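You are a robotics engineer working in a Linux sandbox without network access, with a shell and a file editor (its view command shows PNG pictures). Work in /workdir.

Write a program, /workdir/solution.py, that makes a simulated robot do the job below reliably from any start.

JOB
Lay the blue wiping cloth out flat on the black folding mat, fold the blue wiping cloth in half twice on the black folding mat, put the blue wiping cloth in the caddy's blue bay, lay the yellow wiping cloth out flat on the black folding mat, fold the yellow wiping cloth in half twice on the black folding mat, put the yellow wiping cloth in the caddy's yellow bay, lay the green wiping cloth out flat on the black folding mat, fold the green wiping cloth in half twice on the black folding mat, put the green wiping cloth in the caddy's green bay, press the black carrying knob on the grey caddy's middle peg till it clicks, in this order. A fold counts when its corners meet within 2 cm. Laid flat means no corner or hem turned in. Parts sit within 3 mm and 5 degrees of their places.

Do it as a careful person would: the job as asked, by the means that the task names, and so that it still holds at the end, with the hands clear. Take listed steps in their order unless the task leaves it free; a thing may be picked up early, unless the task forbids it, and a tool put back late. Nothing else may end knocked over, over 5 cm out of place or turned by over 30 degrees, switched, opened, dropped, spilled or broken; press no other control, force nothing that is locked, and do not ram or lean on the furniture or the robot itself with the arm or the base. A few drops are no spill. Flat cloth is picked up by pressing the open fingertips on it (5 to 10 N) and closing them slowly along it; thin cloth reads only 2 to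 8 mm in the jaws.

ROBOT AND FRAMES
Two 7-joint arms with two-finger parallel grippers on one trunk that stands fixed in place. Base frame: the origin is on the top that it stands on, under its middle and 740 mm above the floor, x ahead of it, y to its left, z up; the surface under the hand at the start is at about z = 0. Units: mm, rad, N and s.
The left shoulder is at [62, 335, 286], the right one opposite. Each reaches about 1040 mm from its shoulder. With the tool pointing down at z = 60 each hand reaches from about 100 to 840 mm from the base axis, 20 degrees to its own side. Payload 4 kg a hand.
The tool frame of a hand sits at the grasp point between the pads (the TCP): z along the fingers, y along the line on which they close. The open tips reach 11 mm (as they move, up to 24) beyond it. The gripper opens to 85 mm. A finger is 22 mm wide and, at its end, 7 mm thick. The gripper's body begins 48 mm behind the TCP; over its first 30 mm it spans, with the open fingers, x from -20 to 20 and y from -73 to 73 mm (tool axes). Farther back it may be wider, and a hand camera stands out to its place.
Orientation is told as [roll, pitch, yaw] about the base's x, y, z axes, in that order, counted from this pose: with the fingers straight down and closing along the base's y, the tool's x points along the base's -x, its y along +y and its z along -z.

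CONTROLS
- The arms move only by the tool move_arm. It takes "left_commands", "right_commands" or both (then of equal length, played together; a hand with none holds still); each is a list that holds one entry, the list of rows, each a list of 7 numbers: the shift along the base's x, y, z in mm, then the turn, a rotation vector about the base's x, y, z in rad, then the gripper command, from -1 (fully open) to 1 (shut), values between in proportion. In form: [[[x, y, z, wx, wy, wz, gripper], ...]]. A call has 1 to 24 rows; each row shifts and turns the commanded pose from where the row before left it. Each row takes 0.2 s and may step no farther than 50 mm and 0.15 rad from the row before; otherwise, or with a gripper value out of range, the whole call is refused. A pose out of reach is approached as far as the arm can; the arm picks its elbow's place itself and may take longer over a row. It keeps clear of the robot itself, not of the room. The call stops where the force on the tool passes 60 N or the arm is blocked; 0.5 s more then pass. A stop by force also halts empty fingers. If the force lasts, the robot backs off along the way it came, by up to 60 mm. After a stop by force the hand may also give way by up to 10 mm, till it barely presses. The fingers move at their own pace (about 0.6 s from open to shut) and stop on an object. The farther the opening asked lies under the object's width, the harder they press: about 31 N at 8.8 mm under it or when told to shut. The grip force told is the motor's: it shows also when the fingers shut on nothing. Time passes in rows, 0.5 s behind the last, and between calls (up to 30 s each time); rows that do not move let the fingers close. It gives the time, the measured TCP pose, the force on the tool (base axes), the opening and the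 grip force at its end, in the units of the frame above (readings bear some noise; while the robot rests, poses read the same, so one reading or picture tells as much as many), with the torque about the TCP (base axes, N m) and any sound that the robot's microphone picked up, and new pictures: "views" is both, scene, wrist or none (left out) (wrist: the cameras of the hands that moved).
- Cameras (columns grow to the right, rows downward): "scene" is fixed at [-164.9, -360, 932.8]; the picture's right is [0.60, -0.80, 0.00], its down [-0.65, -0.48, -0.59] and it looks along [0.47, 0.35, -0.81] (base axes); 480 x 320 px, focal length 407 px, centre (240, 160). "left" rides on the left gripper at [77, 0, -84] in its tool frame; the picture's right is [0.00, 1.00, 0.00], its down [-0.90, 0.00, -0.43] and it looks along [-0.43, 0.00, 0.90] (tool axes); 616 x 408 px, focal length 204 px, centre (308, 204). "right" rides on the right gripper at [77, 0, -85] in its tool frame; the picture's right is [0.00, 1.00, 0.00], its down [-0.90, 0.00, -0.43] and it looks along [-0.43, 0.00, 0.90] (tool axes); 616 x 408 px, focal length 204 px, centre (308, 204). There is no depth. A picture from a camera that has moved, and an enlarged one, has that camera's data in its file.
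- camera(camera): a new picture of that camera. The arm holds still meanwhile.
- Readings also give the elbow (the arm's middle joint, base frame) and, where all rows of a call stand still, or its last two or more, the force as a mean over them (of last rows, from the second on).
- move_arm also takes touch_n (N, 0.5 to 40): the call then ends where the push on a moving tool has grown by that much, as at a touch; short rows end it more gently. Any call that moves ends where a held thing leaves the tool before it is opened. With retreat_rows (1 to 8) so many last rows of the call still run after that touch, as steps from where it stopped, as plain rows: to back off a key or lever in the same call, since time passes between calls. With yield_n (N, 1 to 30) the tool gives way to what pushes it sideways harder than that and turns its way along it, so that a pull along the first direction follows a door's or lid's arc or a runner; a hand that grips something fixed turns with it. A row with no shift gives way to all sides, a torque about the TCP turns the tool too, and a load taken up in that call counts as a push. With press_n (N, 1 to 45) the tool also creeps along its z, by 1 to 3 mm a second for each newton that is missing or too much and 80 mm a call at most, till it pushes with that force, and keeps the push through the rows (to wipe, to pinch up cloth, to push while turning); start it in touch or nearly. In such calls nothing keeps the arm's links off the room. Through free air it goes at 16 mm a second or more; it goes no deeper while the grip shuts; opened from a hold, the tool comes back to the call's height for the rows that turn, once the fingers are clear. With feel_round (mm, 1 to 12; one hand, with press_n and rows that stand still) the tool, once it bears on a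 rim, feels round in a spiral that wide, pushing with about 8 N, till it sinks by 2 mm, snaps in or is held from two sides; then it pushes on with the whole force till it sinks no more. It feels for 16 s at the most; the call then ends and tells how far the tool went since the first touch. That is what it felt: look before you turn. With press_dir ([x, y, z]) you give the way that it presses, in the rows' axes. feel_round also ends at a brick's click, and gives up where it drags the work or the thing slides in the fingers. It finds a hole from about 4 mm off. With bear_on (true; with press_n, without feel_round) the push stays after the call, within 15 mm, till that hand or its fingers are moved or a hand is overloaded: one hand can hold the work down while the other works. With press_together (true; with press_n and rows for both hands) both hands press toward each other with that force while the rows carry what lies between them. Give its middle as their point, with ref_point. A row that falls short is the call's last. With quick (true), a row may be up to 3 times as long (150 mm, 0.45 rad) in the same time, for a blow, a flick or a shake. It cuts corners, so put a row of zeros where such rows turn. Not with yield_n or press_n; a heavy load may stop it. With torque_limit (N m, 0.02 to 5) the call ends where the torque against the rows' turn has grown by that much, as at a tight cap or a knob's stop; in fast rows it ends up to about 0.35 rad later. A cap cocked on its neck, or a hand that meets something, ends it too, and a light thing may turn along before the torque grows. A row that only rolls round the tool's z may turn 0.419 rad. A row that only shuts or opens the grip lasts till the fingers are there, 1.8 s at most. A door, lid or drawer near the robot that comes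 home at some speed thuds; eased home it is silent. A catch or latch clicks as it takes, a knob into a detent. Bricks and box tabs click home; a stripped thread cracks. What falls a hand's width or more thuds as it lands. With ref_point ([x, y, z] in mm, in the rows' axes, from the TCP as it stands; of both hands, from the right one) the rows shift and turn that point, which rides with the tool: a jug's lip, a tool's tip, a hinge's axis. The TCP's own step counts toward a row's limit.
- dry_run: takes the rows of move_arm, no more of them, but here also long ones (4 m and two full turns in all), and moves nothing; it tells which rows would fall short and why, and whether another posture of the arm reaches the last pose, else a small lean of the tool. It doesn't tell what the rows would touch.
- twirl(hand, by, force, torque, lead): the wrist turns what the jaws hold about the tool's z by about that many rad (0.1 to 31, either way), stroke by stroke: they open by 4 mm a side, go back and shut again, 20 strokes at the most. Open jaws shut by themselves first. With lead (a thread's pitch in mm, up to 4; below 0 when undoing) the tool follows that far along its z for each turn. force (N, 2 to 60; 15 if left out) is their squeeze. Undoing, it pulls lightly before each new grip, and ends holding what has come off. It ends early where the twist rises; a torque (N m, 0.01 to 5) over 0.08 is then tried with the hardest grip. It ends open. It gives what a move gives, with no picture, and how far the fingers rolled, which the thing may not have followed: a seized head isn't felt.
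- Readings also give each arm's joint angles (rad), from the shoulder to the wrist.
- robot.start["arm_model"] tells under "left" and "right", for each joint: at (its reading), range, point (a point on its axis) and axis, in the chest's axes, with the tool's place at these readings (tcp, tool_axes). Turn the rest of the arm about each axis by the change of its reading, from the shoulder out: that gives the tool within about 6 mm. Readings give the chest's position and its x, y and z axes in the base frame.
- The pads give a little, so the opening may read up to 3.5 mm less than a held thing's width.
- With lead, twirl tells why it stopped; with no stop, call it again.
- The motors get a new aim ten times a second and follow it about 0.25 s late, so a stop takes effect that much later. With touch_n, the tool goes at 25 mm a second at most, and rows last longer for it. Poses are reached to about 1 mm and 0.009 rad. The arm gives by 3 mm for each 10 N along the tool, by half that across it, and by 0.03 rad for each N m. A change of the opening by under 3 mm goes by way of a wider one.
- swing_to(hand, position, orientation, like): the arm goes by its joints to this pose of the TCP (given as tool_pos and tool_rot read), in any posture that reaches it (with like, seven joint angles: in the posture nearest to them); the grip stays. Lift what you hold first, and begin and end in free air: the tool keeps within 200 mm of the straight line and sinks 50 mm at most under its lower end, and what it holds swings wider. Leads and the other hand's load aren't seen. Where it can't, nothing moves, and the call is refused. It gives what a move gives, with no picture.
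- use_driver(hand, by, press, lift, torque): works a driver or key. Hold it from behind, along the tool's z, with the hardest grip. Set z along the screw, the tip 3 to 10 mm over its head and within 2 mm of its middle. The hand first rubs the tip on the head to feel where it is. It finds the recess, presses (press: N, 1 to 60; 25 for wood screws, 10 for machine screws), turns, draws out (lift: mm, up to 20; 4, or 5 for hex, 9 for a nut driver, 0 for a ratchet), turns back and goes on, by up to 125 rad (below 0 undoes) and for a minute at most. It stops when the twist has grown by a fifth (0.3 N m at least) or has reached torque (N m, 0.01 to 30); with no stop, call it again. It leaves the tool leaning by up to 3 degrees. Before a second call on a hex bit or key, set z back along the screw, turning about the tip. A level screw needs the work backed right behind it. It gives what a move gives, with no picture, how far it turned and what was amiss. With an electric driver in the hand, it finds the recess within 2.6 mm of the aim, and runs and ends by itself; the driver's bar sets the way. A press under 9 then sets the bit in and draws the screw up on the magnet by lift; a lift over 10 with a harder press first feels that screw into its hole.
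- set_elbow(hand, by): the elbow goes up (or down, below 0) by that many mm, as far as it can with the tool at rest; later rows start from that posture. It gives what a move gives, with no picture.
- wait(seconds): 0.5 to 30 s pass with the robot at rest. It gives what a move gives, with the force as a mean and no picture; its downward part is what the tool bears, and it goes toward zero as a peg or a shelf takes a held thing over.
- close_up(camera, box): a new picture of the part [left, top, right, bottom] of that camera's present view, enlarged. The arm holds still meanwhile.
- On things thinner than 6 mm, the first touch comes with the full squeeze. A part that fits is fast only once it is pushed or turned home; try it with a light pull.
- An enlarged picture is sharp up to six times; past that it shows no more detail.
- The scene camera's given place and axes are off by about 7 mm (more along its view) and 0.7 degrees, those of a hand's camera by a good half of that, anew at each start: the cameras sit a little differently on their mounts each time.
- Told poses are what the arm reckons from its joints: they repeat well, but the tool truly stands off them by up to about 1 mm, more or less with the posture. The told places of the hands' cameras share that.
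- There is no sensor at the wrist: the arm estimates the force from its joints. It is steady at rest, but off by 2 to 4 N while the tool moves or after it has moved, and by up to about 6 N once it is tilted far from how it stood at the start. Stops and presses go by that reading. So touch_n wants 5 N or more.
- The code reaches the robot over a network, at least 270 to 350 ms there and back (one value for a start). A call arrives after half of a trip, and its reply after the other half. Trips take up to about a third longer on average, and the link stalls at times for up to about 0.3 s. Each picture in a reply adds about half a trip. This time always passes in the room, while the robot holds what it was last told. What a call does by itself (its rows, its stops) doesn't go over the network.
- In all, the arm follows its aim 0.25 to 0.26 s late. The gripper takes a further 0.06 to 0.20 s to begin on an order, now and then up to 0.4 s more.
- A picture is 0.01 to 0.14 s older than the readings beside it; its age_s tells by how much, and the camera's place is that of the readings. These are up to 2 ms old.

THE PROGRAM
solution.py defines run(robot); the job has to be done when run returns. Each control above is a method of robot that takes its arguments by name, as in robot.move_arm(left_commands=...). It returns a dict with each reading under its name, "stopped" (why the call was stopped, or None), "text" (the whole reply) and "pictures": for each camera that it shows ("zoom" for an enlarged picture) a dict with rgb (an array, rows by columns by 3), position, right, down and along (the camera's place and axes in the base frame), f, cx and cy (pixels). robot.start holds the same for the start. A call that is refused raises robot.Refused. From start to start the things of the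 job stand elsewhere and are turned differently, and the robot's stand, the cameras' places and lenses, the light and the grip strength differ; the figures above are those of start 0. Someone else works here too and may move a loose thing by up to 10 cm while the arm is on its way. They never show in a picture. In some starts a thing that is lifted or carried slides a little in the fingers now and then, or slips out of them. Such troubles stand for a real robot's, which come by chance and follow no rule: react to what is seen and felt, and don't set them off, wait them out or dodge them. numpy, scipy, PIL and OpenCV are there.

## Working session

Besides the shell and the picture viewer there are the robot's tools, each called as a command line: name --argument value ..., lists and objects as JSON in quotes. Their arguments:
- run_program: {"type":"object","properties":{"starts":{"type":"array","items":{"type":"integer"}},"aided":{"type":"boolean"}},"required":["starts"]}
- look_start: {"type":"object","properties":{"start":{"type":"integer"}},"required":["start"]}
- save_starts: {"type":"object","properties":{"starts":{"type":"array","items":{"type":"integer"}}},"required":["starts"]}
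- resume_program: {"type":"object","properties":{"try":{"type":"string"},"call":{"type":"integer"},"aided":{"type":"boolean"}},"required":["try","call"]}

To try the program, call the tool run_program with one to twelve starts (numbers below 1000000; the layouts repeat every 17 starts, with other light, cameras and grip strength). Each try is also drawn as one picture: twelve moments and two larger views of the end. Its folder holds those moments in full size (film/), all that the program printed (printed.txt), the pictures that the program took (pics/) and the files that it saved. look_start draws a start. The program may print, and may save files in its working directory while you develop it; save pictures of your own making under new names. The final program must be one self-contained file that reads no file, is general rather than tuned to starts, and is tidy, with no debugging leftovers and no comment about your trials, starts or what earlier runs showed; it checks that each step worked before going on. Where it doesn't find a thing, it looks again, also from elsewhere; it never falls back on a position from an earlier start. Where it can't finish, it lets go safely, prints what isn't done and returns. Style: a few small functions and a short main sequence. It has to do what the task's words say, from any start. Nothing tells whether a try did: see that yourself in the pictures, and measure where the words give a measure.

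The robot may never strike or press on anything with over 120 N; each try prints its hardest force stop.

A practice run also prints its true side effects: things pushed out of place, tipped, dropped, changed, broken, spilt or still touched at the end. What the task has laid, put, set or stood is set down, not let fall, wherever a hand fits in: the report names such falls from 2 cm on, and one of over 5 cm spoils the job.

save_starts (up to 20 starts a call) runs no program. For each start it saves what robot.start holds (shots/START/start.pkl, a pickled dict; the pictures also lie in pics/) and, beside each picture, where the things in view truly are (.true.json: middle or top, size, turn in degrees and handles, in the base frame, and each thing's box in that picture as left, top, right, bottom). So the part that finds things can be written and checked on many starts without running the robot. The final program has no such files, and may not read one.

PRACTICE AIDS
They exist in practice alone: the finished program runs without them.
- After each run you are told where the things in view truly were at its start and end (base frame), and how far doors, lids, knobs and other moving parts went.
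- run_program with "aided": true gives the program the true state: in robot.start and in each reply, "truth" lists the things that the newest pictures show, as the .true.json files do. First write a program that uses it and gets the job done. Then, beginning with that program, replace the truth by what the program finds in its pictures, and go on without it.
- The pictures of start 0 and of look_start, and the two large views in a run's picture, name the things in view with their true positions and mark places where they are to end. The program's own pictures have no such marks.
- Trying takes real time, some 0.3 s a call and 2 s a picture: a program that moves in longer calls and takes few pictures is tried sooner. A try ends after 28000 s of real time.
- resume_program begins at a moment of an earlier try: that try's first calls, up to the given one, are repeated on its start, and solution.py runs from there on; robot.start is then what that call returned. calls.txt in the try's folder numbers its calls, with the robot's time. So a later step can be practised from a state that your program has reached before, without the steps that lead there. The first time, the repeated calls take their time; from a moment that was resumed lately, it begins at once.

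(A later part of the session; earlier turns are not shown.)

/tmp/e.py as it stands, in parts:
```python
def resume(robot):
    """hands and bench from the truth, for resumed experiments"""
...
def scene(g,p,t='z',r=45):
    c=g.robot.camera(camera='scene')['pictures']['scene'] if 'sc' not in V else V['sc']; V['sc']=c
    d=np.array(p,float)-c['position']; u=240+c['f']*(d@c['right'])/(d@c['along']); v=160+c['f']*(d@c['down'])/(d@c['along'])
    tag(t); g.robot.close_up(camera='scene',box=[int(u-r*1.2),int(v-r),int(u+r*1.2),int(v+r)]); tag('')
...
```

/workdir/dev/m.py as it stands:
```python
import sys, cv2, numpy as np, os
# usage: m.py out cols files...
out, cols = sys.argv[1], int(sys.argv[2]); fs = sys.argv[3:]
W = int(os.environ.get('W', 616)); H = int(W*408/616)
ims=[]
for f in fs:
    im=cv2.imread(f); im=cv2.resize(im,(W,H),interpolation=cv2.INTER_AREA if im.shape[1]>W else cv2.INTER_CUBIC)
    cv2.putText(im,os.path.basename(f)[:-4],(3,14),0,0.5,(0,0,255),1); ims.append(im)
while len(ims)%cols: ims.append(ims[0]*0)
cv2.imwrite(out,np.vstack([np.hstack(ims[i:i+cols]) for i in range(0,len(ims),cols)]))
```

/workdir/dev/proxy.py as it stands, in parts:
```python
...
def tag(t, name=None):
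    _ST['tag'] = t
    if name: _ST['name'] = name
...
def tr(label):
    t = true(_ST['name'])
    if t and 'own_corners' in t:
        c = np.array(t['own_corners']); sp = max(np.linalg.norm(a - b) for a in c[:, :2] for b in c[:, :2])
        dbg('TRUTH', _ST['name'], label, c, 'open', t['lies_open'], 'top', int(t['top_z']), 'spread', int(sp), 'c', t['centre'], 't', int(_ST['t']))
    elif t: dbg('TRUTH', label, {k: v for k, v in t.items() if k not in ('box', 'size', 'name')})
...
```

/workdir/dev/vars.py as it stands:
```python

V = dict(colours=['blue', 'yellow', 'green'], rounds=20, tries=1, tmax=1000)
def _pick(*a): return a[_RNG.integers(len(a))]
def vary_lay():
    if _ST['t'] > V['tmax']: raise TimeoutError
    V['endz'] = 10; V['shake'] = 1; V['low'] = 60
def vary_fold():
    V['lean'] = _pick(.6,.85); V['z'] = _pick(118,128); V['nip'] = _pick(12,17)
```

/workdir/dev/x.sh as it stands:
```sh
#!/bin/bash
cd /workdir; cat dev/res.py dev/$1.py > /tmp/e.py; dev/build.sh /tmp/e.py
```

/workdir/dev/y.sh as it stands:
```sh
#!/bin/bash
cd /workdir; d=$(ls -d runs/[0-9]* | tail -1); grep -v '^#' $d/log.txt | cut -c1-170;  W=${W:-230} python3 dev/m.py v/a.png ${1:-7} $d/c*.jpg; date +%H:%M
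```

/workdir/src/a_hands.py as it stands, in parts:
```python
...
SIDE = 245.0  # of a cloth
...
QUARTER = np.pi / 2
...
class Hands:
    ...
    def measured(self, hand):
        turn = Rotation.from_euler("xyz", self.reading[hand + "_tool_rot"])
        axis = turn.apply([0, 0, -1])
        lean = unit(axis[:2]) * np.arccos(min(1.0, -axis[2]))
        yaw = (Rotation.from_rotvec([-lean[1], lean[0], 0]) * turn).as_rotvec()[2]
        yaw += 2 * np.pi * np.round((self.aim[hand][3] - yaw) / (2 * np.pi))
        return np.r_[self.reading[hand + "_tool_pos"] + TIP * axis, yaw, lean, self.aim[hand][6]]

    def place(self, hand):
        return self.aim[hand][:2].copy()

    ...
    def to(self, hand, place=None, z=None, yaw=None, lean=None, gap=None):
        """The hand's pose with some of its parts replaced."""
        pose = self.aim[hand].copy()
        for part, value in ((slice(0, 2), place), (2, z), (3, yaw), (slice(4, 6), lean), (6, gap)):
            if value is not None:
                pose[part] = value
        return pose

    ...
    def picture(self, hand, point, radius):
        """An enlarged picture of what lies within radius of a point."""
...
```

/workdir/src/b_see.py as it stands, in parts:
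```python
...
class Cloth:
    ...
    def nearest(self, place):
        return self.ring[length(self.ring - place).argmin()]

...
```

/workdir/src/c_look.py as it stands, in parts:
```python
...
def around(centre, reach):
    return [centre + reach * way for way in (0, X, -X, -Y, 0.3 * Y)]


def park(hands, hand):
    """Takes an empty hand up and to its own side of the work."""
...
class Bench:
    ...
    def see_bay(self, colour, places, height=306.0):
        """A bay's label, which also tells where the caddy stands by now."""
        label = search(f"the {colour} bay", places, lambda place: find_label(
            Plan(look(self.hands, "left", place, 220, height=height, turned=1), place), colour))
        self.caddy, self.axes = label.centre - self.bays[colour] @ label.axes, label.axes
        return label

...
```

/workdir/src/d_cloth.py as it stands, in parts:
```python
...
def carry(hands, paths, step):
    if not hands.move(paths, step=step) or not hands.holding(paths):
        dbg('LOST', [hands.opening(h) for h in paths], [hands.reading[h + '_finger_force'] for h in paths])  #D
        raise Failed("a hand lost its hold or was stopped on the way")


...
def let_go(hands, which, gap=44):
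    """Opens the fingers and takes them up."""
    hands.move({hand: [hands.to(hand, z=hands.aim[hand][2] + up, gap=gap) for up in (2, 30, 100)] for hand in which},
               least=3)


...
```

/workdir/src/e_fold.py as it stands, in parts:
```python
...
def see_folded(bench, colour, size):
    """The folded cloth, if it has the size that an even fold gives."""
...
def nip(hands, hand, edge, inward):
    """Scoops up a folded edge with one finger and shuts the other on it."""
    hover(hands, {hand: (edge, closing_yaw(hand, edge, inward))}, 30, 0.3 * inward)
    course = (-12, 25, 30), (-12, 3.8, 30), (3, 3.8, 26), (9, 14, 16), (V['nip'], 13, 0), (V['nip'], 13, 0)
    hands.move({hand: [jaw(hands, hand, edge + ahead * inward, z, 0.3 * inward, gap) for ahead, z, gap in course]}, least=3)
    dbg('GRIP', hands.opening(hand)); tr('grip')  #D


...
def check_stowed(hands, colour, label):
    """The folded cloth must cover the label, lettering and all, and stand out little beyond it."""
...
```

```bash
cd /workdir; cat src/a_hands.py; cat src/c_look.py; cat dev/res.py; cat dev/skip.py
```

```text
"""Lays out, folds and stows three wiping cloths, then presses the carrying knob onto the caddy."""
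import itertools
import re

import cv2
import numpy as np
from scipy.ndimage import gaussian_filter1d
from scipy.spatial.transform import Rotation

HANDS = ("left", "right")
SIGN = {"left": 1, "right": -1}
SHOULDER = {hand: np.array([62.0, 335.0 * SIGN[hand], 286.0]) for hand in HANDS}
TIP = 24.0  # from the grasp point to the shut fingertips
WRIST = 334.0  # from the fingertips to the wrist joint
NEAREST = 256.0  # how near the wrist can come to its shoulder
UPPER_ARM, FOREARM = 465.0, 350.0  # the left upper arm may not lean back
LEFTMOST = 298.0  # a wrist farther left than this brings the elbow to the room's wall
CAMERA = np.array([-77.0, 0.0, 109.0])  # a hand's camera from its fingertips, at yaw 0
CAMERA_AXES = np.array([[0, 1, 0], [0.903, 0, 0.43], [0.43, 0, -0.903]])
SIDE = 245.0  # of a cloth
FOLD_LINE = 385.0  # how far ahead a fold must lie for both hands to lean over it
WALL = 38.0  # height of the caddy's walls
HUES = {"blue": (195, 240), "yellow": (40, 70), "green": (105, 165)}
X, Y = np.eye(2)
QUARTER = np.pi / 2


class Failed(Exception):
    """A step could not be done."""


def length(vector):
    return np.linalg.norm(vector, axis=-1)


def unit(vector):
    return vector / max(length(vector), 1e-9)


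def cross(a, b):
    return a[..., 0] * b[..., 1] - a[..., 1] * b[..., 0]


def across(vector):
    return np.array([-vector[1], vector[0]])


def bearing(vector):
    return np.arctan2(vector[1], vector[0])


def heading(angle):
    return np.array([np.cos(angle), np.sin(angle)])


# ---------------------------------------------------------------- moving
# A pose is [x, y, z of the fingertips, yaw, lean along x, lean along y, gap between the fingers].

def attitude(pose):
    return Rotation.from_rotvec([pose[5], -pose[4], 0]) * Rotation.from_euler("z", pose[3])


def behind(pose, distance):
    """The point on the tool's axis that far behind the fingertips."""
    return pose[:3] + attitude(pose).apply([0, 0, distance])


def shortening(gap):
    """How much shorter the open fingers are than the shut ones."""
    return 13.5 * (gap / 85) ** 2.7


def within_reach(hand, pose):
    """The pose, leaning as far as it must to keep the arm off the room's wall and the wrist off the shoulder."""
    def cramped():
        wrist = behind(pose, WRIST) - SHOULDER[hand]
        return length(wrist) < NEAREST or (hand == "left" and length(wrist - (0, 0, UPPER_ARM)) < FOREARM)

    pose = pose.copy()
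    while behind(pose, WRIST)[1] > LEFTMOST:
        pose[5] += 0.005
    while cramped():
        pose[4:6] += 0.005 * unit((SHOULDER[hand] - behind(pose, WRIST))[:2])
    return pose


def wrist_turn(hand, place, yaw):
    """How far the wrist is from the start of its one full turn."""
    return SIGN[hand] * (yaw - bearing(place - SHOULDER[hand][:2])) % (2 * np.pi)


def wrist_yaw(hand, place, yaw):
    """The same yaw, counted within the wrist's one full turn."""
    return bearing(place - SHOULDER[hand][:2]) + SIGN[hand] * wrist_turn(hand, place, yaw)


class Hands:
    """Moves the hands through poses and takes pictures with their cameras."""

    def __init__(self, robot):
        self.robot, self.reading, self.clicked = robot, robot.start, False
        self.aim = {hand: np.array([0, 0, 0, 0, 0, 0, 85.0]) for hand in HANDS}
        self.aim = {hand: self.measured(hand) for hand in HANDS}
        self.camera_error = {hand: np.zeros(3) for hand in HANDS}

    def measured(self, hand):
        turn = Rotation.from_euler("xyz", self.reading[hand + "_tool_rot"])
        axis = turn.apply([0, 0, -1])
        lean = unit(axis[:2]) * np.arccos(min(1.0, -axis[2]))
        yaw = (Rotation.from_rotvec([-lean[1], lean[0], 0]) * turn).as_rotvec()[2]
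        yaw += 2 * np.pi * np.round((self.aim[hand][3] - yaw) / (2 * np.pi))
        return np.r_[self.reading[hand + "_tool_pos"] + TIP * axis, yaw, lean, self.aim[hand][6]]

    def place(self, hand):
        return self.aim[hand][:2].copy()

    def opening(self, hand):
        return self.reading[hand + "_opening"]

    def holding(self, which):
        return all(self.opening(hand) > 0.35 and self.reading[hand + "_finger_force"] > 0.45 for hand in which)

    def to(self, hand, place=None, z=None, yaw=None, lean=None, gap=None):
        """The hand's pose with some of its parts replaced."""
        pose = self.aim[hand].copy()
        for part, value in ((slice(0, 2), place), (2, z), (3, yaw), (slice(4, 6), lean), (6, gap)):
            if value is not None:
                pose[part] = value
        return pose

    def move(self, paths, step=45.0, least=1, **options):
        """Takes each hand through its list of poses, in rows of at most step mm."""
        fast = step > 50
        tracks = {hand: [self.measured(hand)] for hand in paths}
        for goals in zip(*paths.values()):
            legs = np.array([goal - tracks[hand][-1] for hand, goal in zip(paths, goals)])
            turn = (abs(legs[:, 3]) + length(legs[:, 4:6])).max() / (0.3 if fast else 0.11)
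            count = int(np.ceil(max(least, turn, length(legs[:, :3]).max() / step)))
            for hand, goal in zip(paths, goals):
                tracks[hand] += list(np.linspace(tracks[hand][-1], goal, count + 1)[1:])
        rows = {}
        for hand, track in tracks.items():
            track = track[:1] + [within_reach(hand, pose) for pose in track[1:]]
            rows[hand + "_commands"] = [
                np.r_[behind(b, TIP) - behind(a, TIP), (attitude(b) * attitude(a).inv()).as_rotvec(),
                      np.clip(1 - b[6] / 42.5, -1, 1)].tolist() for a, b in zip(track, track[1:])]
        for first in range(0, len(track) - 1, 24):
            part = {name: [every[first:first + 24]] for name, every in rows.items()}
            self.reading = self.robot.move_arm(**part, **options, **({"quick": True} if fast else {}))
            self.clicked |= bool(re.search(r"heard:.*(snap|click)", self.reading["text"]))
            if self.reading["stopped"]:
                break
        arrived = True
        for hand in paths:
            self.aim[hand] = paths[hand][-1].copy()
            reached = self.measured(hand)[:3]
            if "press_n" in options or self.reading["stopped"] or length(reached - self.aim[hand][:3]) > 12:
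                self.aim[hand][:3], arrived = reached, False
        return arrived

    def swing(self, hand, place, z, yaw):
        """Goes there by the joints, with the elbow up."""
        like = [-SIGN[hand] * bearing(place - SHOULDER[hand][:2]), 0.4, 0, 1.6, 0, 1.2,
                np.pi - wrist_turn(hand, place, yaw)]
        goal = self.to(hand, place, z, wrist_yaw(hand, place, yaw), lean=0)
        pose = within_reach(hand, goal)
        self.reading = self.robot.swing_to(hand=hand, position=behind(pose, TIP).tolist(),
                                           orientation=attitude(pose).as_euler("xyz").tolist(),
                                           like=[float(angle) for angle in like])
        self.aim[hand] = goal

    def travel(self, hand, place, z, yaw, gap=None, lean=0):
        """Takes a hand there, by its joints if it has far to turn or its elbow has sunk."""
        yaw, joints = wrist_yaw(hand, place, yaw), self.reading[hand + "_joint angles"]
        roll = abs(np.pi - wrist_turn(hand, place, yaw) - joints[6])
        sunk = abs(joints[4]) > 0.45 or abs(joints[2]) > 1.2 or (hand == "left" and joints[2] < -0.4)
        if max(abs(yaw - self.aim[hand][3]), roll - 0.8) > 1.2 or sunk:
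            self.swing(hand, place, max(z, 150), yaw)
        goal = self.to(hand, place, z, yaw, lean, gap)
        if not np.allclose(goal, self.aim[hand]):
            self.move({hand: [goal]}, step=80 if max(place[1], self.aim[hand][1]) < 330 else 30)

    def picture(self, hand, point, radius):
        """An enlarged picture of what lies within radius of a point."""
        pose = self.measured(hand)
        square = point + radius * np.array([[1, 1, 0], [1, -1, 0], [-1, 1, 0], [-1, -1, 0]])
        rays = (attitude(pose).inv().apply(square - pose[:3]) - CAMERA) @ CAMERA_AXES.T
        pixels = np.clip((308, 204) + 204 * rays[:, :2] / np.maximum(rays[:, 2:], 1), 0, (616, 408))
        box = [int(edge) for edge in np.r_[pixels.min(0), pixels.max(0)]]
        picture = dict(self.robot.close_up(camera=hand, box=box)["pictures"]["zoom"])
        picture["position"] = picture["position"] - attitude(pose).apply(self.camera_error[hand])
        return picture


# ---------------------------------------------------------------- looking about

def look(hands, hand, centre, radius, level=0.0, height=306.0, turned=None, aside=0.0):
    """A picture from nearly straight above a place."""
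    yaw = SIGN[hand] * (QUARTER * turned if turned else np.clip(SIGN[hand] * hands.aim[hand][3], 0.9, 4.75))
    hands.travel(hand, centre + heading(yaw) * (77 - 0.3 * radius) + aside * X, height, yaw)
    return hands.picture(hand, np.r_[centre, level], radius)


def search(what, places, find):
    """Looks at one place after the other till the thing is found."""
    for place in places:
        found = find(np.array(place, float))
        if found is not None:
            return found
    raise Failed(f"{what} was not found")


def around(centre, reach):
    return [centre + reach * way for way in (0, X, -X, -Y, 0.3 * Y)]


def park(hands, hand):
    """Takes an empty hand up and to its own side of the work."""
    place, shoulder = np.array([420.0, 200.0 if hand == "left" else -400.0]), SHOULDER[hand][:2]
    if hands.aim[hand][2] < 100:
        hands.move({hand: [hands.to(hand, z=110)]})
    if length(hands.place("left") - hands.place("right")) < 190:
        hands.move({hand: [hands.to(hand, hands.place(hand) + 130 * SIGN[hand] * Y)]})
    if SIGN[hand] * (place - hands.place(hand))[1] > 1:
        yaw = hands.aim[hand][3] + bearing(place - shoulder) - bearing(hands.place(hand) - shoulder)
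        hands.travel(hand, place, 200, yaw)


def calibrate(hands, hand, centre, radius, level, height, find):
    """Sees one thing from three poses, which tells how the camera sits on the hand."""
    terms, places = [], []
    for turned, aside in ((3, 0), (1, 0.35 * height), (1, -0.35 * height)):
        picture = look(hands, hand, centre, radius, level, height, turned, aside)
        found, eye = find(picture), picture["position"]
        if found is None:
            return None
        slope = (found - eye[:2]) / (eye[2] - level)
        terms.append(np.c_[np.eye(2), np.c_[np.eye(2), slope] @ attitude(hands.measured(hand)).as_matrix()])
        places.append(found)
    solution = np.linalg.lstsq(np.vstack(terms), np.concatenate(places), rcond=None)[0]
    dbg('CALIB', hand, np.round(solution, 1).tolist().__str__())  #D
    if length(solution[2:]) > 30:
        return None
    hands.camera_error[hand] += solution[2:]
    return solution[:2]


class Bench:
    """Where the mat and the caddy stand."""

    def __init__(self, hands):
        self.hands = hands
        hands.swing("left", np.array([420.0, 220.0]), 280, QUARTER)
        hands.swing("right", np.array([400.0, -200.0]), 306, -QUARTER)
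        tag('mat')  #D
        rough = search("the mat", around(np.array([340.0, -100.0]), 90), self.see_mat)
        middle = search("the mat's middle", around(rough.centre, 20), lambda place: calibrate(
            hands, "right", place, 220, 2, 306, lambda picture: getattr(find_mat(picture, place), "centre", None)))
        self.mat = search("the mat", around(middle, 20), self.see_mat)
        self.work = self.mat.centre + np.clip([360, -85] - self.mat.centre, -12, [25, 10])
        dbg('MAT', self.mat.centre, self.mat.size)  #D
        park(hands, "right")
        tag('caddy')  #D
        self.caddy = search("the caddy", around(np.array([360.0, 220.0]), 80), self.see_caddy)
        search("the peg", around(self.caddy, 10), lambda place: calibrate(
            hands, "left", place, 40, WALL, 130, lambda picture: find_peg(picture, place, 40)))

    def see_mat(self, place):
        return find_mat(look(self.hands, "right", place, 240, turned=1), place)

    def see_caddy(self, place):
        """The caddy's middle, which lies between the two bays that are farthest apart."""
        plan = Plan(look(self.hands, "left", place, 240, turned=1), place)
        labels = [find_label(plan, colour) for colour in HUES]
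        if None in labels:
            return None
        pairs = itertools.combinations([label.centre for label in labels], 2)
        middle = np.mean(max(pairs, key=lambda pair: length(pair[0] - pair[1])), axis=0)
        self.bays = {colour: label.axes @ (label.centre - middle) for colour, label in zip(HUES, labels)}
        self.axes = labels[0].axes
        return middle

    def see_bay(self, colour, places, height=306.0):
        """A bay's label, which also tells where the caddy stands by now."""
        label = search(f"the {colour} bay", places, lambda place: find_label(
            Plan(look(self.hands, "left", place, 220, height=height, turned=1), place), colour))
        self.caddy, self.axes = label.centre - self.bays[colour] @ label.axes, label.axes
        return label

    def see_knob(self):
        """The knob, found from afar and then measured from near by."""
        def find(place):
            rough = find_knob(look(self.hands, "left", place, 230, turned=1), place, 230)
            return None if rough is None else find_knob(look(self.hands, "left", rough, 55, 51, 150, 1), rough, 55)

        park(self.hands, "right")
        return search("the knob", around(self.caddy + 40 * X, 120), find)

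    def see_peg(self):
        self.caddy = search("the peg", around(self.caddy, 70), lambda place: find_peg(
            look(self.hands, "left", place, 50, WALL, 130, 1), place, 50))
        return self.caddy

    def see_cloth(self, colour, place=None, radius=200):
        """The cloth, wherever it lies outside the caddy."""
        def find(place, radius=240, again=True):
            plan = Plan(look(self.hands, "right", place, radius), place, radius + 20)
            outside = abs(plan.points - self.caddy).max(2) > 160
            rings = plan.outlines(plan.coloured(colour) & outside, 1500)
            cloth = Cloth(plan, rings[0]) if rings else None
            return find(cloth.centre, again=False) if cloth and again and not cloth.whole else cloth

        park(self.hands, "left")
        elsewhere = around(self.mat.centre - 280 * Y, 100) + around(self.mat.centre, 100)
        return find(self.work if place is None else place, radius) or search(f"the {colour} cloth", elsewhere, find)

def resume(robot):
    """hands and bench from the truth, for resumed experiments"""
    g=Hands(robot)
    for h in HANDS:
        r=g.reading; g.aim[h][3]=bearing(g.place(h)-SHOULDER[h][:2])+SIGN[h]*(np.pi-r[h+'_joint angles'][6]); g.aim[h][6]=0 if r[h+'_finger_force']>3 else r[h+'_opening']; g.aim[h]=g.measured(h)
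    robot.camera(camera='scene')
    b=Bench.__new__(Bench); b.hands=g; m=np.array(true('black fold')['top'][:2])
    b.mat=Box(m+np.array([[166,150],[-166,150],[-166,-150],[166,-150.]])); b.work=m+np.clip([360,-85]-m,-12,[25,10]); b.caddy=np.array([m[0],248.])
    b.bays=dict(blue=np.array([-82.5,-82.5]),yellow=np.array([-82.5,82.5]),green=np.array([82.5,-82.5]))
    b.axes=np.eye(2)
    for h,e in V.get('cal',{}).items(): g.camera_error[h]=np.array(e,float)
    vary_lay(); vary_fold()
    return g,b
def closeup(g,p,t,h='right',rad=50):
    g.travel(h,np.array(p[:2],float)+heading(g.aim[h][3])*25,75,g.aim[h][3],85); tag(t); g.picture(h,np.r_[p[:2],5],rad); tag('')
def own(): return np.array(true(_ST['name'])['own_corners'])[:,:2]
def scene(g,p,t='z',r=45):
    c=g.robot.camera(camera='scene')['pictures']['scene'] if 'sc' not in V else V['sc']; V['sc']=c
    d=np.array(p,float)-c['position']; u=240+c['f']*(d@c['right'])/(d@c['along']); v=160+c['f']*(d@c['down'])/(d@c['along'])
    tag(t); g.robot.close_up(camera='scene',box=[int(u-r*1.2),int(v-r),int(u+r*1.2),int(v+r)]); tag('')
V['tmax']=800
def press_knob_on(h,b): pass
def dump(hands,bench,colour):
    for _ in range(3):
        try:
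            cl=bench.see_cloth(colour); hover(hands,{'left':(cl.centre,QUARTER)},70); pinch(hands,['left'])
            bay=bench.caddy+bench.bays[colour]*[1,1]
            carry(hands,{'left':[hands.to('left',z=230),hands.to('left',bay,230),hands.to('left',bay,50)]},45); let_go(hands,['left']); return
        except Failed: set_down(hands)
def put_away(hands,bench,colour,chance):
    try:
        c=lay_flat(hands,bench,colour,chance); vary_fold(); fold_once(hands,c); fold_again(hands, see_folded(bench, colour, (SIDE / 2, SIDE + 4)), colour); pack = see_folded(bench, colour, (SIDE / 2, SIDE / 2))
        park(hands,'right'); label=bench.see_bay(colour, around(bench.caddy - 20 * Y, 70))
        stow(hands,pack,colour,label)
    except Failed as e:
        dbg('FAILED',e); set_down(hands); return dump(hands,bench,colour)
    try: check_stowed(hands,colour,label)
    except Failed as e: dbg('FAILED',e)
```

```bash
cd /workdir; cat src/d_cloth.py; cat dev/proxy.py; cat dev/t10.py; cat dev/build.sh
```

```text
# ---------------------------------------------------------------- handling cloth

def hover(hands, spots, gap, lean=np.zeros(2)):
    """Brings each hand over its spot (place, yaw); the left turns first and then comes in from its side."""
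    for hand in HANDS:
        if hand not in spots or (hand == "left" and len(spots) == 2):
            park(hands, hand)
    for hand in sorted(spots, reverse=True):
        place, yaw = spots[hand]
        if hand == "left" and len(spots) == 2:
            hands.travel(hand, np.array([place[0], max(place[1], spots["right"][0][1] + 260)]), 150, yaw, gap, -lean)
            hands.move({hand: [hands.to(hand, place, 90)]})
        else:
            hands.travel(hand, place, 90, yaw, gap, lean)


def closing_yaw(hand, place, way):
    """The handier of the two yaws at which the fingers close along that way."""
    return min(bearing(across(way)), bearing(-across(way)), key=lambda yaw: abs(wrist_turn(hand, place, yaw) - 2.8))


def knead(hands, which, gaps, z=4.0, drift=np.zeros(2)):
    """Presses the fingertips on what lies under them and takes them slowly through these gaps."""
    steps = [hands.aim[which[0]][6]] * 2
    for gap in gaps + 2 * gaps[-1:]:
        steps += [*np.linspace(steps[-1], gap, round(abs(gap - steps[-1]) / 7) + 1)[1:], gap]
    heights = z - np.maximum(shortening(np.array(steps)) - min(steps[0], 2), 0)
    hands.move({hand: [hands.to(hand, z=heights[0] + up) for up in (20, 0)] for hand in which}, step=35, least=2)
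    hands.move({hand: [hands.to(hand, hands.place(hand) + gap * drift + row % 2 * 1.5 * heading(hands.aim[hand][3]),
                                heights[row], gap=gap) for row, gap in enumerate(steps)] for hand in which}, press_n=7)


def pinch(hands, which, z=4.0):
    knead(hands, which, [0], z)
    dbg('PINCHED', [hands.opening(h) for h in which], [hands.reading[h + '_finger_force'] for h in which])  #D
    if not hands.holding(which):
        raise Failed("the fingers did not get the cloth")


def carry(hands, paths, step):
    if not hands.move(paths, step=step) or not hands.holding(paths):
        dbg('LOST', [hands.opening(h) for h in paths], [hands.reading[h + '_finger_force'] for h in paths])  #D
        raise Failed("a hand lost its hold or was stopped on the way")


def drape(hands, ends, way, course):
    """Lowers what hangs from the hands while drawing it that way, through points (distance to the end, height)."""
    paths = {hand: [hands.to(hand, end - way * back, z) for back, z in course] for hand, end in ends.items()}
    carry(hands, {hand: path[:1] for hand, path in paths.items()}, 22)
    tr('up')  #D
    carry(hands, {hand: path[1:] for hand, path in paths.items()}, 20)


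def let_go(hands, which, gap=44):
    """Opens the fingers and takes them up."""
    hands.move({hand: [hands.to(hand, z=hands.aim[hand][2] + up, gap=gap) for up in (2, 30, 100)] for hand in which},
               least=3)


def set_down(hands):
    """After a step went wrong: lowers whatever is still held and lets go of it."""
    busy = [hand for hand in HANDS if hands.aim[hand][6] < 1]
    high = [hand for hand in busy if hands.aim[hand][2] > 25]
    if any(hands.holding([hand]) for hand in high):
        hands.move({hand: [hands.to(hand, z=min(70, hands.aim[hand][2]))] for hand in high}, step=30)
        hands.move({hand: [hands.to(hand, z=20)] for hand in high}, step=5, touch_n=8)
    if busy:
        let_go(hands, busy)


# ---------------------------------------------------------------- laying out flat

def clearance(poses):
    """The room between two upright hands, each given as (x, y, yaw)."""
    discs = np.array([[0, 0, 55], [0, 52, 18], [0, -52, 18], [-82, 0, 22]])
    a, b = (pose[:2] + discs[:, :2] @ [heading(pose[2]), across(heading(pose[2]))] for pose in poses)
    return (length(a[:, None] - b) - discs[:, 2:] - discs[:, 2]).min()


def plan_lift(bench, grips, way):
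    """For an edge in each hand: the cost and the courses that bring the hands side by side, ready to draw that way."""
    spots = {hand: grip[0] for hand, grip in grips.items()}
    chord, middle = spots["left"] - spots["right"], (spots["left"] + spots["right"]) / 2
    turn = np.arctan2(chord[0], chord[1])
    if abs(turn) > 1.85 or any(length(spots[hand] - SHOULDER[hand][:2]) > 700 for hand in HANDS):
        return None
    parts = np.linspace(0, 1, 5)
    middles = np.linspace(middle, bench.work - 60 * way, 5)
    halves = heading(bearing(chord) + parts * turn).T * length(chord) / 2
    options = {hand: [] for hand in HANDS}
    for hand, skew, flip in itertools.product(HANDS, (0, 0.3, -0.3, 0.6, -0.6), (0, np.pi)):
        edge, places = bearing(grips[hand][1]), middles + SIGN[hand] * halves
        untwist = (bearing(across(way)) - edge - turn + np.pi) % (2 * np.pi) - np.pi
        yaws = wrist_yaw(hand, spots[hand], edge + skew + flip) + parts * (turn + np.clip(untwist, -1, 1))
        visited = np.r_[places, [places[-1] - 180 * way, places[-1] + 160 * way]] - SHOULDER[hand][:2]
        wrist = SIGN[hand] * (np.r_[yaws, yaws[-1], yaws[-1]] - bearing(visited.T))
        lean = within_reach(hand, np.r_[spots[hand], 0, 0, 0, 0, 0])[4:6]
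        tilt = abs(cross(heading(yaws[0]), lean))
        if abs(wrist - np.pi).max() < np.pi - 0.3 and tilt < 0.12 and length(lean) < 0.4:
            options[hand].append((abs(skew) + 6 * tilt + 0.05 * abs(wrist[0] - 2.2), np.c_[places, yaws]))
    pairs = sorted(itertools.product(*options.values()), key=lambda pair: pair[0][0] + pair[1][0])
    for (cost_left, left), (cost_right, right) in pairs:
        if min(map(clearance, zip(left, right))) > 14:
            return cost_left + cost_right + 0.3 * abs(turn), way, {"left": left, "right": right}
    return None


def likely_hems(cloth):
    """Stretches of the outline, as (promise, first point, last point), that may be one hem of the cloth."""
    count = len(cloth.ring)
    for first, last in itertools.permutations(cloth.corners, 2):
        distance, arc = length(first.point - last.point), (last.index - first.index) % count
        full = np.interp(distance, (152, 215, 236), (0, 0.45, 1))
        fits = 0.03 if distance > SIDE + 12 else 0.2 + 1.8 * min(1, distance / arc) ** 14 * full
        if 140 < arc < 0.55 * count:
            yield (first.trust + 0.05) * (last.trust + 0.05) * fits, first.index + 21, first.index + arc - 21
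    for corner, arc in itertools.product(cloth.corners, (150, -150, 175, -175, 200, -200)):
        straight = length(cloth.ring[(corner.index + arc) % count] - corner.point) / abs(arc)
        promise = (corner.trust + 0.05) * 0.35 * min(straight, 1) ** 6 * np.sqrt(abs(arc) / 200)
        yield promise, *sorted((corner.index + 21 * np.sign(arc), corner.index + arc))


def choose_lift(bench, cloth, held_last, chance):
    """The most promising lift that the hands can do, as (way, courses, length between the hands if it shows)."""
    best, least = None, 0.015 if cloth.spread < 0.42 and len(held_last) != 1 else 0.0005
    for promise, first, last in sorted(likely_hems(cloth), reverse=True):
        grips = cloth.grip(first), cloth.grip(last)
        promise *= (1, 0.6, 0.05 if cloth.spread < 0.85 else 0.3)[sum(any(length(place - old) < 55 for old in held_last) for place, _ in grips)]
        if promise < least or min(abs(place - bench.caddy).max() for place, _ in grips) < 205:
            continue
        for order, way in ((grips, -X), (grips[::-1], X)):
            lift = plan_lift(bench, dict(zip(HANDS, order)), way)
            worth = lift and promise * np.exp(-0.4 * lift[0]) * chance.uniform(0.7, 1)
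            if lift and worth > least:
                span = length(grips[0][0] - grips[1][0])
                best, least = (way, lift[2], span if span > max(190, 0.95 * (last - first)) else None), worth
                note = promise, lift[0], grips[0][0], grips[1][0], span, last - first  #D
    if best: dbg('PAIR', *note)  #D
    return best


def shake(hands):
    swings = (50, -50, 50, -50, 50, -50, 50, -50, -50, 50, 50, 0, 0, 0, 0, 0)
    carry(hands, {hand: [hands.to(hand, hands.place(hand) + swing * X) for swing in swings] for hand in HANDS}, 125)


def lift_and_lay(hands, bench, way, courses, span):
    """Lifts the cloth by two points of an edge, lays it out and tells where it let go.

    The lower hem lands beside the mat, whose edge then catches and opens whatever is tucked under."""
    hover(hands, {hand: (course[0, :2], course[0, 2]) for hand, course in courses.items()}, 44)
    pinch(hands, HANDS)
    carry(hands, {hand: [hands.to(hand, pose[:2], z, pose[2]) for pose, z in zip(course, (110, 200, 250, 275, 285))]
                  for hand, course in courses.items()}, 35)
    if span is None:
        hands.move({hand: [hands.to(hand, bench.work - 60 * way + SIGN[hand] * 135 * Y)] for hand in HANDS},
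                   step=4, touch_n=5)
        span = length(hands.place("left") - hands.place("right")) - 6
    dbg('SPAN', span, way); tr('up')  #D
    if span > 260 and hands.holding(["right"]):
        let_go(hands, ["left"])
        park(hands, "left")
        return trail(hands, bench)
    if V['shake']:  #D
        shake(hands)
    landing = (bench.mat.centre - bench.work) @ way - bench.mat.size[0] / 2 - 50
    for course in ([(landing, 245), (landing, 200)],
                   [(landing + 65, 150), (landing + 135, 90), (landing + 185, 52), (65, 35), (100, V['endz'])]):
        carry(hands, {hand: [hands.to(hand, bench.work + ahead * way + SIGN[hand] * span / 2 * Y, z)
                             for ahead, z in course] for hand in HANDS}, 22)
    let_go(hands, HANDS)
    return [hands.place(hand) for hand in HANDS]


def trail(hands, bench):
    """Lets the cloth hang from the right hand and draws it out slantwise over the mat."""
    way = unit(Y - X)
    end, place = bench.work + 135 * way, hands.place("right")
    turn = np.clip(wrist_turn("right", place, hands.aim["right"][3]), 1.2, 5)
    carry(hands, {"right": [hands.to("right", z=max(200, hands.aim["right"][2])),
                            hands.to("right", end - 310 * way, 350, 0.5 - turn)]}, 35)
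    drape(hands, {"right": end}, way, [(313, 308), (263, 284), (110, 199), (33, 101), (0, 8)])
    let_go(hands, ["right"])
    return [end]


def draw_onto_mat(hands, bench, cloth, chance):
    """Takes the cloth by one corner; slides it onto the mat, or lays it anew if it is there already."""
    toward = np.zeros(2) if bench.mat.holds(cloth.centre, -20) else unit(bench.work - cloth.centre)

    def promise(choice):
        place, way = cloth.grip(choice[1])
        lean = within_reach("right", np.r_[place, 0, 0, 0, 0, 0])[4:6]
        awkward = 6 * abs(cross(way, lean)) + length(lean) + 3 * (abs(place - bench.caddy).max() < 205)
        return choice[0] + (place - cloth.centre) @ toward / 150 - awkward + chance.uniform(0, 0.3)

    choices = [(corner.trust, corner.index + side) for corner in cloth.corners for side in (21, -21)]
    place, way = cloth.grip(max(choices + [(0.1, index) for index in range(0, len(cloth.ring), 30)], key=promise)[1])
    hover(hands, {"right": (place, closing_yaw("right", place, across(way)))}, 44)
    pinch(hands, ["right"], 3)
    if not toward.any():
        return trail(hands, bench)
    end = bench.work + 105 * toward
    yaw = np.clip(hands.aim["right"][3], -5, -0.3)
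    carry(hands, {"right": [hands.to("right", place + 20 * toward, V['low']), hands.to("right", end - 20 * toward, V['low'], yaw),
                            hands.to("right", end, 12, yaw)]}, 25)
    let_go(hands, ["right"])
    return [end]


def smooth(hands, bench, corners, goals):
    """Presses on the tips of two opposite corners with the shut fingers and strokes them to their places."""
    def on_mat(corner):
        places = corner.front + np.arange(11, 120)[:, None] * corner.inward
        return places[bench.mat.holds(places, -3).argmax()]

    pairs = dict(zip(HANDS, sorted(zip(corners, goals), key=lambda pair: -pair[1][1])))
    hover(hands, {hand: (on_mat(corner), SIGN[hand] * QUARTER) for hand, (corner, _) in pairs.items()}, 0)
    hands.move({hand: [hands.to(hand, z=25), hands.to(hand, z=5)] for hand in HANDS}, step=35, least=2)
    hands.move({hand: [hands.to(hand), hands.to(hand, hands.place(hand) + goal - corner.ideal - corner.inward)]
                for hand, (corner, goal) in pairs.items()}, step=8, least=3, press_n=6)
    hands.move({hand: [hands.to(hand, z=110)] for hand in HANDS})


def open_flap(hands, bench, corner, on_top):
    """Opens a corner that is turned in, and presses its crease flat.

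    A flap on top is swept out by one finger while the other pins the cloth. A small one underneath is scooped up,
    and stays behind when the fingers open again."""
    fold, inward, depth = corner.front, corner.inward, np.clip(corner.missing, 14, 30)
    hand = "left" if fold[1] > bench.work[1] + 60 else "right"
    yaw = closing_yaw(hand, fold, inward)
    if on_top:
        hover(hands, {hand: (fold + (depth + 20) * inward, yaw)}, 0, -0.05 * inward)
        knead(hands, [hand], [min(2 * depth + 28, 80)], drift=-inward / 2)
    else:
        hover(hands, {hand: (fold + inward, yaw)}, 32)
        knead(hands, [hand], [8, 36])
    hands.move({hand: [hands.to(hand, z=30)] + [hands.to(hand, fold, z, gap=0) for z in (30, 30, 9, 2, 2, 60)]},
               least=2)


class Square:
    """A cloth that lies nearly open: its corners, matched to their places on the mat."""

    def __init__(self, bench, cloth, corners):
        self.goals = bench.work + SIDE / 2 * np.array([[1, 1], [-1, 1], [-1, -1], [1, -1]]) @ bench.mat.axes
        self.corners = min((corners[k:] + corners[:k] for k in range(4)),
                           key=lambda order: length([corner.ideal for corner in order] - self.goals).sum())
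        self.points = points = np.array([corner.ideal for corner in self.corners])
        self.dent = cloth.dent(corners)
        sides, diagonals = length(points - np.roll(points, 1, 0)), length(points[:2] - points[2:])
        self.misses = length(points - self.goals).reshape(2, 2).sum(0) - diagonals
        self.placed = (sides.min() > SIDE - 9 and diagonals.min() > 1.414 * SIDE - 10 and abs(cloth.box.angle) < 0.15
                       and bench.mat.holds(cloth.ring, -4).all() and all(corner.sharp for corner in corners))
        self.flat = self.placed and cloth.spread > 0.96 and self.dent[0] < 6
        dbg('SQUARE', sum(c.sharp for c in corners), sides, diagonals, length(points - self.goals), cloth.spread, cloth.creases[:, 2].max(), 'dent', self.dent[0], [c.feat for c in self.corners])  #D

    def untucked(self, cloth, held):
        """Whether nothing seems to lie underneath, where pressing would crease it, after a lay by these points."""
        def clean(hem, slack):
            corners = [self.corners[slot] for slot in hem]
            return (length(corners[0].ideal - corners[1].ideal) > SIDE - slack
                    and all(corner.sharp or cloth.shows_flap(corner) for corner in corners))

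        order = np.argsort(length(self.points - np.mean(held, axis=0)))
        return cloth.spread > 0.88 and clean(order[2:], 11) and (clean(order[:2], 16) or length(held[0] - held[-1]) > 187)


def touch_up(hands, bench, cloth, square, done, chance):
    """Does the next thing that a nearly open cloth needs, if any is left; done lists what it has had so far."""
    blunt = [slot for slot, corner in enumerate(square.corners) if not corner.sharp]
    for slot in blunt:
        corner, had = square.corners[slot], [deed for deed, slots in done if slot in slots]
        shows = cloth.shows_flap(corner)
        if had[-1:] == ["smoothed"] or (not had and shows and corner.missing > 12):
            cures = ["swept", "scooped"] if shows or chance.random() < 0.2 else ["scooped", "swept"]
            cure = next((cure for cure in cures if cure not in had), None)
            if not cure or (cure == "scooped" and corner.missing > 13):
                return False
            done.append((cure, [slot]))
            dbg('ACT', 'top' if cure == 'swept' else 'under', slot, int(corner.missing), int(shows))  #D
            open_flap(hands, bench, corner, cure == "swept")
            return True
    if len(done) > 11 or [deed for deed, _ in done[-3:]] == 3 * ["smoothed"]:
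        return False
    first = max((0, 1), key=lambda k: square.misses[k] + 25 * (k in blunt or k + 2 in blunt)
                - 200 * (done[-1:] == [("smoothed", [k, k + 2])]))
    done.append(("smoothed", [first, first + 2]))
    dbg('ACT smooth', first)  #D
    smooth(hands, bench, square.corners[first::2], square.goals[first::2])
    return True


def lay_flat(hands, bench, colour, chance):
    """Works on the cloth till it lies flat and square on the mat, and returns its corners."""
    done, held, doubts = [], [], 0
    for _ in range(V['rounds']):
        tag(colour + '_see', colour)  #D
        cloth = bench.see_cloth(colour)
        corners = cloth.square()
        tr('see'); vary_lay(); tag('')  #D
        square = corners and Square(bench, cloth, corners)
        if square and square.flat:
            return square.points
        try:
            ready = square and (done or not held or square.untucked(cloth, held) or doubts > 1 and cloth.spread > 0.88)
            doubts = 0 if ready else doubts + (cloth.spread > 0.88)
            if ready and touch_up(hands, bench, cloth, square, done, chance):
                continue
            lift = bench.mat.holds(cloth.centre, 10) and choose_lift(bench, cloth, [] if done else held, chance)
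            dbg('ACT', *(('lift', V['endz'], V['shake']) if lift else ('draw', V['low'])))  #D
            done = []
            held = lift_and_lay(hands, bench, *lift) if lift else draw_onto_mat(hands, bench, cloth, chance)
        except (Failed, hands.robot.Refused) as trouble:
            dbg('FAILED', trouble)  #D
            set_down(hands)
    raise Failed(f"the {colour} cloth would not lie flat")


# ---- dev logging
import pickle as _pk, time as _tm, re as _re, traceback as _tb
_LOG = open('log.txt', 'w'); _REC = []; _ST = dict(n=0, tag='', name='blue', truth={}, t=0)
def _f(v):
    if isinstance(v, (np.ndarray, list, tuple)) and len(v) and not isinstance(v[0], (str, dict)):
        try: return str(np.round(np.asarray(v, float), 2 if np.abs(v).max() < 8 else 0).tolist()).replace('.0,', ',').replace('.0]', ']').replace(' ', '')
        except Exception: return str(v)
    return f'{v:.2f}' if isinstance(v, (float, np.floating)) else str(v)
def dbg(*a): print('  ', *map(_f, a), file=_LOG, flush=True)
def tag(t, name=None):
    _ST['tag'] = t
    if name: _ST['name'] = name
def true(name):
    return next((t for n, t in _ST['truth'].items() if n.startswith(name)), None)
def tr(label):
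    t = true(_ST['name'])
    if t and 'own_corners' in t:
        c = np.array(t['own_corners']); sp = max(np.linalg.norm(a - b) for a in c[:, :2] for b in c[:, :2])
        dbg('TRUTH', _ST['name'], label, c, 'open', t['lies_open'], 'top', int(t['top_z']), 'spread', int(sp), 'c', t['centre'], 't', int(_ST['t']))
    elif t: dbg('TRUTH', label, {k: v for k, v in t.items() if k not in ('box', 'size', 'name')})
class _Proxy:
    def __init__(s, robot):
        s.r = robot; s.start = robot.start; s.Refused = robot.Refused; s.t0 = _tm.time()
        _ST['truth'].update({t['name']: t for t in robot.start.get('truth') or []})
    def __getattr__(s, name):
        def call(**kw):
            _ST['n'] += 1; n = _ST['n']
            try: r = getattr(s.r, name)(**kw)
            except s.r.Refused as e:
                print(f'#{n} {name} REFUSED', str(e)[:300], file=_LOG, flush=True); raise
            _ST['truth'].update({t['name']: t for t in r.get('truth') or []}); _ST['t'] = r.get('t', _ST['t'])
            r2 = dict(r); r2['pictures'] = {}
            for c, pic in (r.get('pictures') or {}).items():
                cv2.imwrite(f"c{n:03d}_{_ST['tag']}.jpg", pic['rgb'][:, :, ::-1], [1, 95]); r2['pictures'][c] = {k: v for k, v in pic.items() if k != 'rgb'}
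            _REC.append((n, _ST['tag'], r2))
            hs = [h for h in ('left', 'right') if h + '_commands' in kw or kw.get('hand') == h]
            line = f"#{n} [{_tm.time() - s.t0:.0f}] t={_ST['t']} {name[:5]} {_ST['tag']} " + ' '.join(
                f"{h[0]}={_f(r[h + '_tool_pos'])} y{r[h + '_tool_rot'][2]:.1f} F{_f([int(x) for x in r[h + '_contact_force']])} o={r[h + '_opening']}/{r[h + '_finger_force']} e{_f(r[h + '_elbow'][:2])}" for h in hs)
            print(line, file=_LOG)
            for l in r['text'].split('\n'):
                if l.strip() and not _re.match(r'(left|right)_|t:|chest|taken|.*joints allow|.*has an f|stops so far|hardest press|.*changed by as much', l): print('   TEXT', l[:260], file=_LOG)
            _LOG.flush()
            return r
        return call
_run = run
def run(robot):
    global _RNG
    _RNG = np.random.default_rng(int(abs(sum(robot.start['left_tool_pos']) * 10 + sum(robot.start['right_tool_pos']) * 1000)))
    try: _run(_Proxy(robot))
    except TimeoutError: pass
    except Exception:
        dbg('EXC', _tb.format_exc()); print(_tb.format_exc()[-400:])
    finally: _pk.dump(_REC, open('log.pkl', 'wb'))
import glob,re,sys,numpy as np
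def rel(l):
    c=np.array(eval(l.split()[3])); m=np.median(c,0); m[2]=0; return str((c-m).round().astype(int).tolist()).replace(' ','').replace('],[',' ').strip('[]')
for d in sorted(glob.glob(f'runs/{sys.argv[1]}*')):
    k=0; out=''
    for l in open(d+'/log.txt'):
        if l[0]=='#': n=int(l.split()[0][1:])
        if 'ACT fold' in l: k=1; out=d[-2:]+f' #{n} i'+l.split()[2]; f=0
        if not k: continue
        w=l.split()
        if 'FOLDED' in l:
            f+=1
            if f==2: out+=f' {w[1]} {w[2]} a{w[3]}'
        if 'TRUTH' in l and ' folded ' in l:
            c=np.array(eval(w[3])); D=np.sort(np.linalg.norm(c[:,None,:2]-c[None,:,:2],axis=2),1)
            out+=f' {w[1][0]} f1={D[:,1].max():.0f}' if f==1 else f' #{n} f2={w[9]}'+(f'({rel(l)})' if int(w[9])>19 else '')
        if 'ACT stow' in l: out+=' | '+','.join(w[2:5:2]); f=3
        if f==3 and 'PINCHED' in l: out+=' o'+w[1][:3]
        if f==3 and 'TRUTH' in l and ' up ' in l: out+=f' up={w[9]} z{min(c[2] for c in eval(w[3]))}'
        if 'TRUTH' in l and ' bay ' in l: print(out,'bay',w[9],w[5]); k=0
        if 'FAILED' in l: print(out,l.strip()[:50]); k=0
#!/bin/bash
cd /workdir; cat src/[a-z]_*.py dev/vars.py $1 dev/proxy.py > solution.py; python3 -m py_compile solution.py && date
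```

```bash
cd /workdir; cat > dev/e74.py <<'E'
V['cal']=dict(right=[4.3,2.2,-1.1],left=[3.4,3.7,.4]); V['pics']=1
def stowB(hands, pack, colour, label):
    (side, along), way = pack.box.axes, label.axes[0]
    nip(hands, "left", pack.nearest(pack.centre - 62 * along), along)
    tag('z'); hands.picture('left', hands.measured('left')[:3], 70); tag('')
    carry(hands, {"left": [hands.to("left", hands.place("left") + back * along, z, lean=lean * along)
                           for back, z, lean in ((20, 60, 0.3), (60, 120, 0.2), (80, 170, 0))]}, 15)
    tr('hang'); scene(hands, hands.measured('left')[:3]-[0,0,50])
    course = [hands.to("left", label.centre + ahead * way, z, label.angle + QUARTER, -lean * way) for ahead, z, lean in
              ((-100, 170, V['lean']), (-104, V['z'], V['lean']), (-50, 105, V['lean']), (0, 60, 0.5), (25, 35, 0.4), (42, 11, 0.25))]
    carry(hands, {"left": course[:2]}, 20)
    tr('up'); scene(hands, hands.measured('left')[:3]-[0,0,50])
    carry(hands, {"left": course[2:]}, 12)
    tr('down')
    let_go(hands, ["left"], 20)
def run(robot):
    g,b=resume(robot); V['lean']=.6; V['z']=120; V['nip']=17
    pack=see_folded(b,'blue',(SIDE/2,SIDE/2))
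    park(g,'right'); label=b.see_bay('yellow', around(b.caddy - 20 * Y, 70))
    stowB(g,pack,'blue',label); check_stowed(g,'blue',label)
E
dev/x.sh e74
```

```text
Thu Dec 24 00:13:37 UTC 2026
```

resume_program --try "067_start23" --call 92 --aided true

```text
start 23: the program ran to its end; ended at 318 s after 19 calls; force stops 0; side effects: none; picture: runs/074_start23/film.png
truly, at the start (base frame, mm): blue wiping cloth middle [374.0, -57.0, 20.0], its own corners [[415.0, 31.0, 3.0], [406.0, -72.0, 3.0], [375.0, -175.0, 3.0], [318.0, -11.0, 22.0]], 32% lying open; black folding mat top [360.0, -95.0, 2.0], turned -90.0 degrees; caddy's blue bay top [278.0, 165.0, 4.0], turned -90.0 degrees; yellow wiping cloth middle [275.0, -389.0, 15.0], its own corners [[225.0, -398.0, 25.0], [237.0, -458.0, 1.0], [407.0, -368.0, 4.0], [226.0, -275.0, 5.0]], 43% lying open; caddy's yellow bay top [278.0, 330.0, 4.0], turned -90.0 degrees; green wiping cloth middle [492.0, -421.0, 14.0], its own corners [[391.0, -338.0, 1.0], [535.0, -395.0, 1.0], [592.0, -435.0, 1.0], [520.0, -530.0, 7.0]], 40% lying open; caddy's green bay top [443.0, 165.0, 4.0], turned -90.0 degrees; black carrying knob middle [474.0, 357.0, 29.0], turned -14.0 degrees; grey caddy middle [360.0, 248.0, 27.0], turned -90.0 degrees; glove box middle [670.0, 140.0, 30.0], turned -93.0 degrees; swab box middle [670.0, -70.0, 23.0], turned -91.0 degrees; hand paste tin middle [670.0, -260.0, 30.0], turned -90.0 degrees; hairnet box middle [670.0, -460.0, 35.0], turned -87.0 degrees
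truly, at the end (base frame, mm): blue wiping cloth middle [267.0, 335.0, 8.0], its own corners [[200.0, 395.0, 21.0], [232.0, 392.0, 5.0], [225.0, 392.0, 5.0], [198.0, 392.0, 22.0]], 30% lying open; caddy's blue bay top [278.0, 165.0, 4.0], turned -90.0 degrees; yellow wiping cloth middle [275.0, -389.0, 15.0], its own corners [[225.0, -398.0, 25.0], [237.0, -458.0, 1.0], [407.0, -368.0, 4.0], [226.0, -275.0, 5.0]], 43% lying open; caddy's yellow bay top [278.0, 330.0, 4.0], turned -90.0 degrees; green wiping cloth middle [492.0, -421.0, 14.0], its own corners [[391.0, -338.0, 1.0], [535.0, -395.0, 1.0], [592.0, -435.0, 1.0], [520.0, -530.0, 7.0]], 40% lying open; caddy's green bay top [443.0, 165.0, 4.0], turned -90.0 degrees; black carrying knob middle [474.0, 357.0, 29.0], turned -14.0 degrees; grey caddy middle [360.0, 248.0, 27.0], turned -90.0 degrees; hairnet box middle [670.0, -460.0, 35.0], turned -87.0 degrees; hand paste tin middle [670.0, -260.0, 30.0], turned -90.0 degrees
try: _run(_Proxy(robot))
         ~~~~^^^^^^^^^^^^^^^
  File "solution.py", line 1147, in run
    stowB(g,pack,'blue',label); check_stowed(g,'blue',label)
                                ~~~~~~~~~~~~^^^^^^^^^^^^^^^^
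  File "solution.py", line 963, in check_stowed
    raise Failed(f"the {colour} cloth does not lie folded in its bay")
<run_path>.Failed: the blue cloth does not lie folded in its bay
```

```bash
cd /workdir; W=330 dev/y.sh 4
```

```text
   FOLDED [129,126] 0.96 0.01 [361,-32] 26.16
   TRUTH blue folded [[304,29,3],[303,20,8],[300,27,7],[302,31,4]] open 0.27 top 16 spread 11 c [360,-30,5] t 278
   GRIP 4.10
   TRUTH blue grip [[302,30,3],[302,11,9],[299,17,9],[301,32,3]] open 0.26 top 27 spread 21 c [359,-32,6] t 297
   TRUTH blue hang [[308,-18,45],[309,21,76],[308,11,69],[310,-9,37]] open 0.08 top 183 spread 39 c [361,2,115] t 301
   TRUTH blue up [[151,394,3],[185,370,22],[174,379,20],[173,378,1]] open 0.11 top 131 spread 41 c [166,334,67] t 307
   TRUTH blue down [[200,395,22],[232,392,5],[224,393,5],[198,392,24]] open 0.28 top 26 spread 34 c [266,335,8] t 312
   TRUTH blue bay [[200,395,21],[232,392,5],[225,392,5],[198,392,22]] open 0.30 top 23 spread 34 c [267,335,8] t 316
   STOWED [140,131] 0.94 [-16,3] 1.00 0.02
   EXC Traceback (most recent call last):
  File "solution.py", line 1198, in run
    try: _run(_Proxy(robot))
         ~~~~^^^^^^^^^^^^^^^
  File "solution.py", line 1147, in run
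    stowB(g,pack,'blue',label); check_stowed(g,'blue',label)
                                ~~~~~~~~~~~~^^^^^^^^^^^^^^^^
  File "solution.py", line 963, in check_stowed
    raise Failed(f"the {colour} cloth does not lie folded in its bay")
<run_path>.Failed: the blue cloth does not lie folded in its bay

00:15
```

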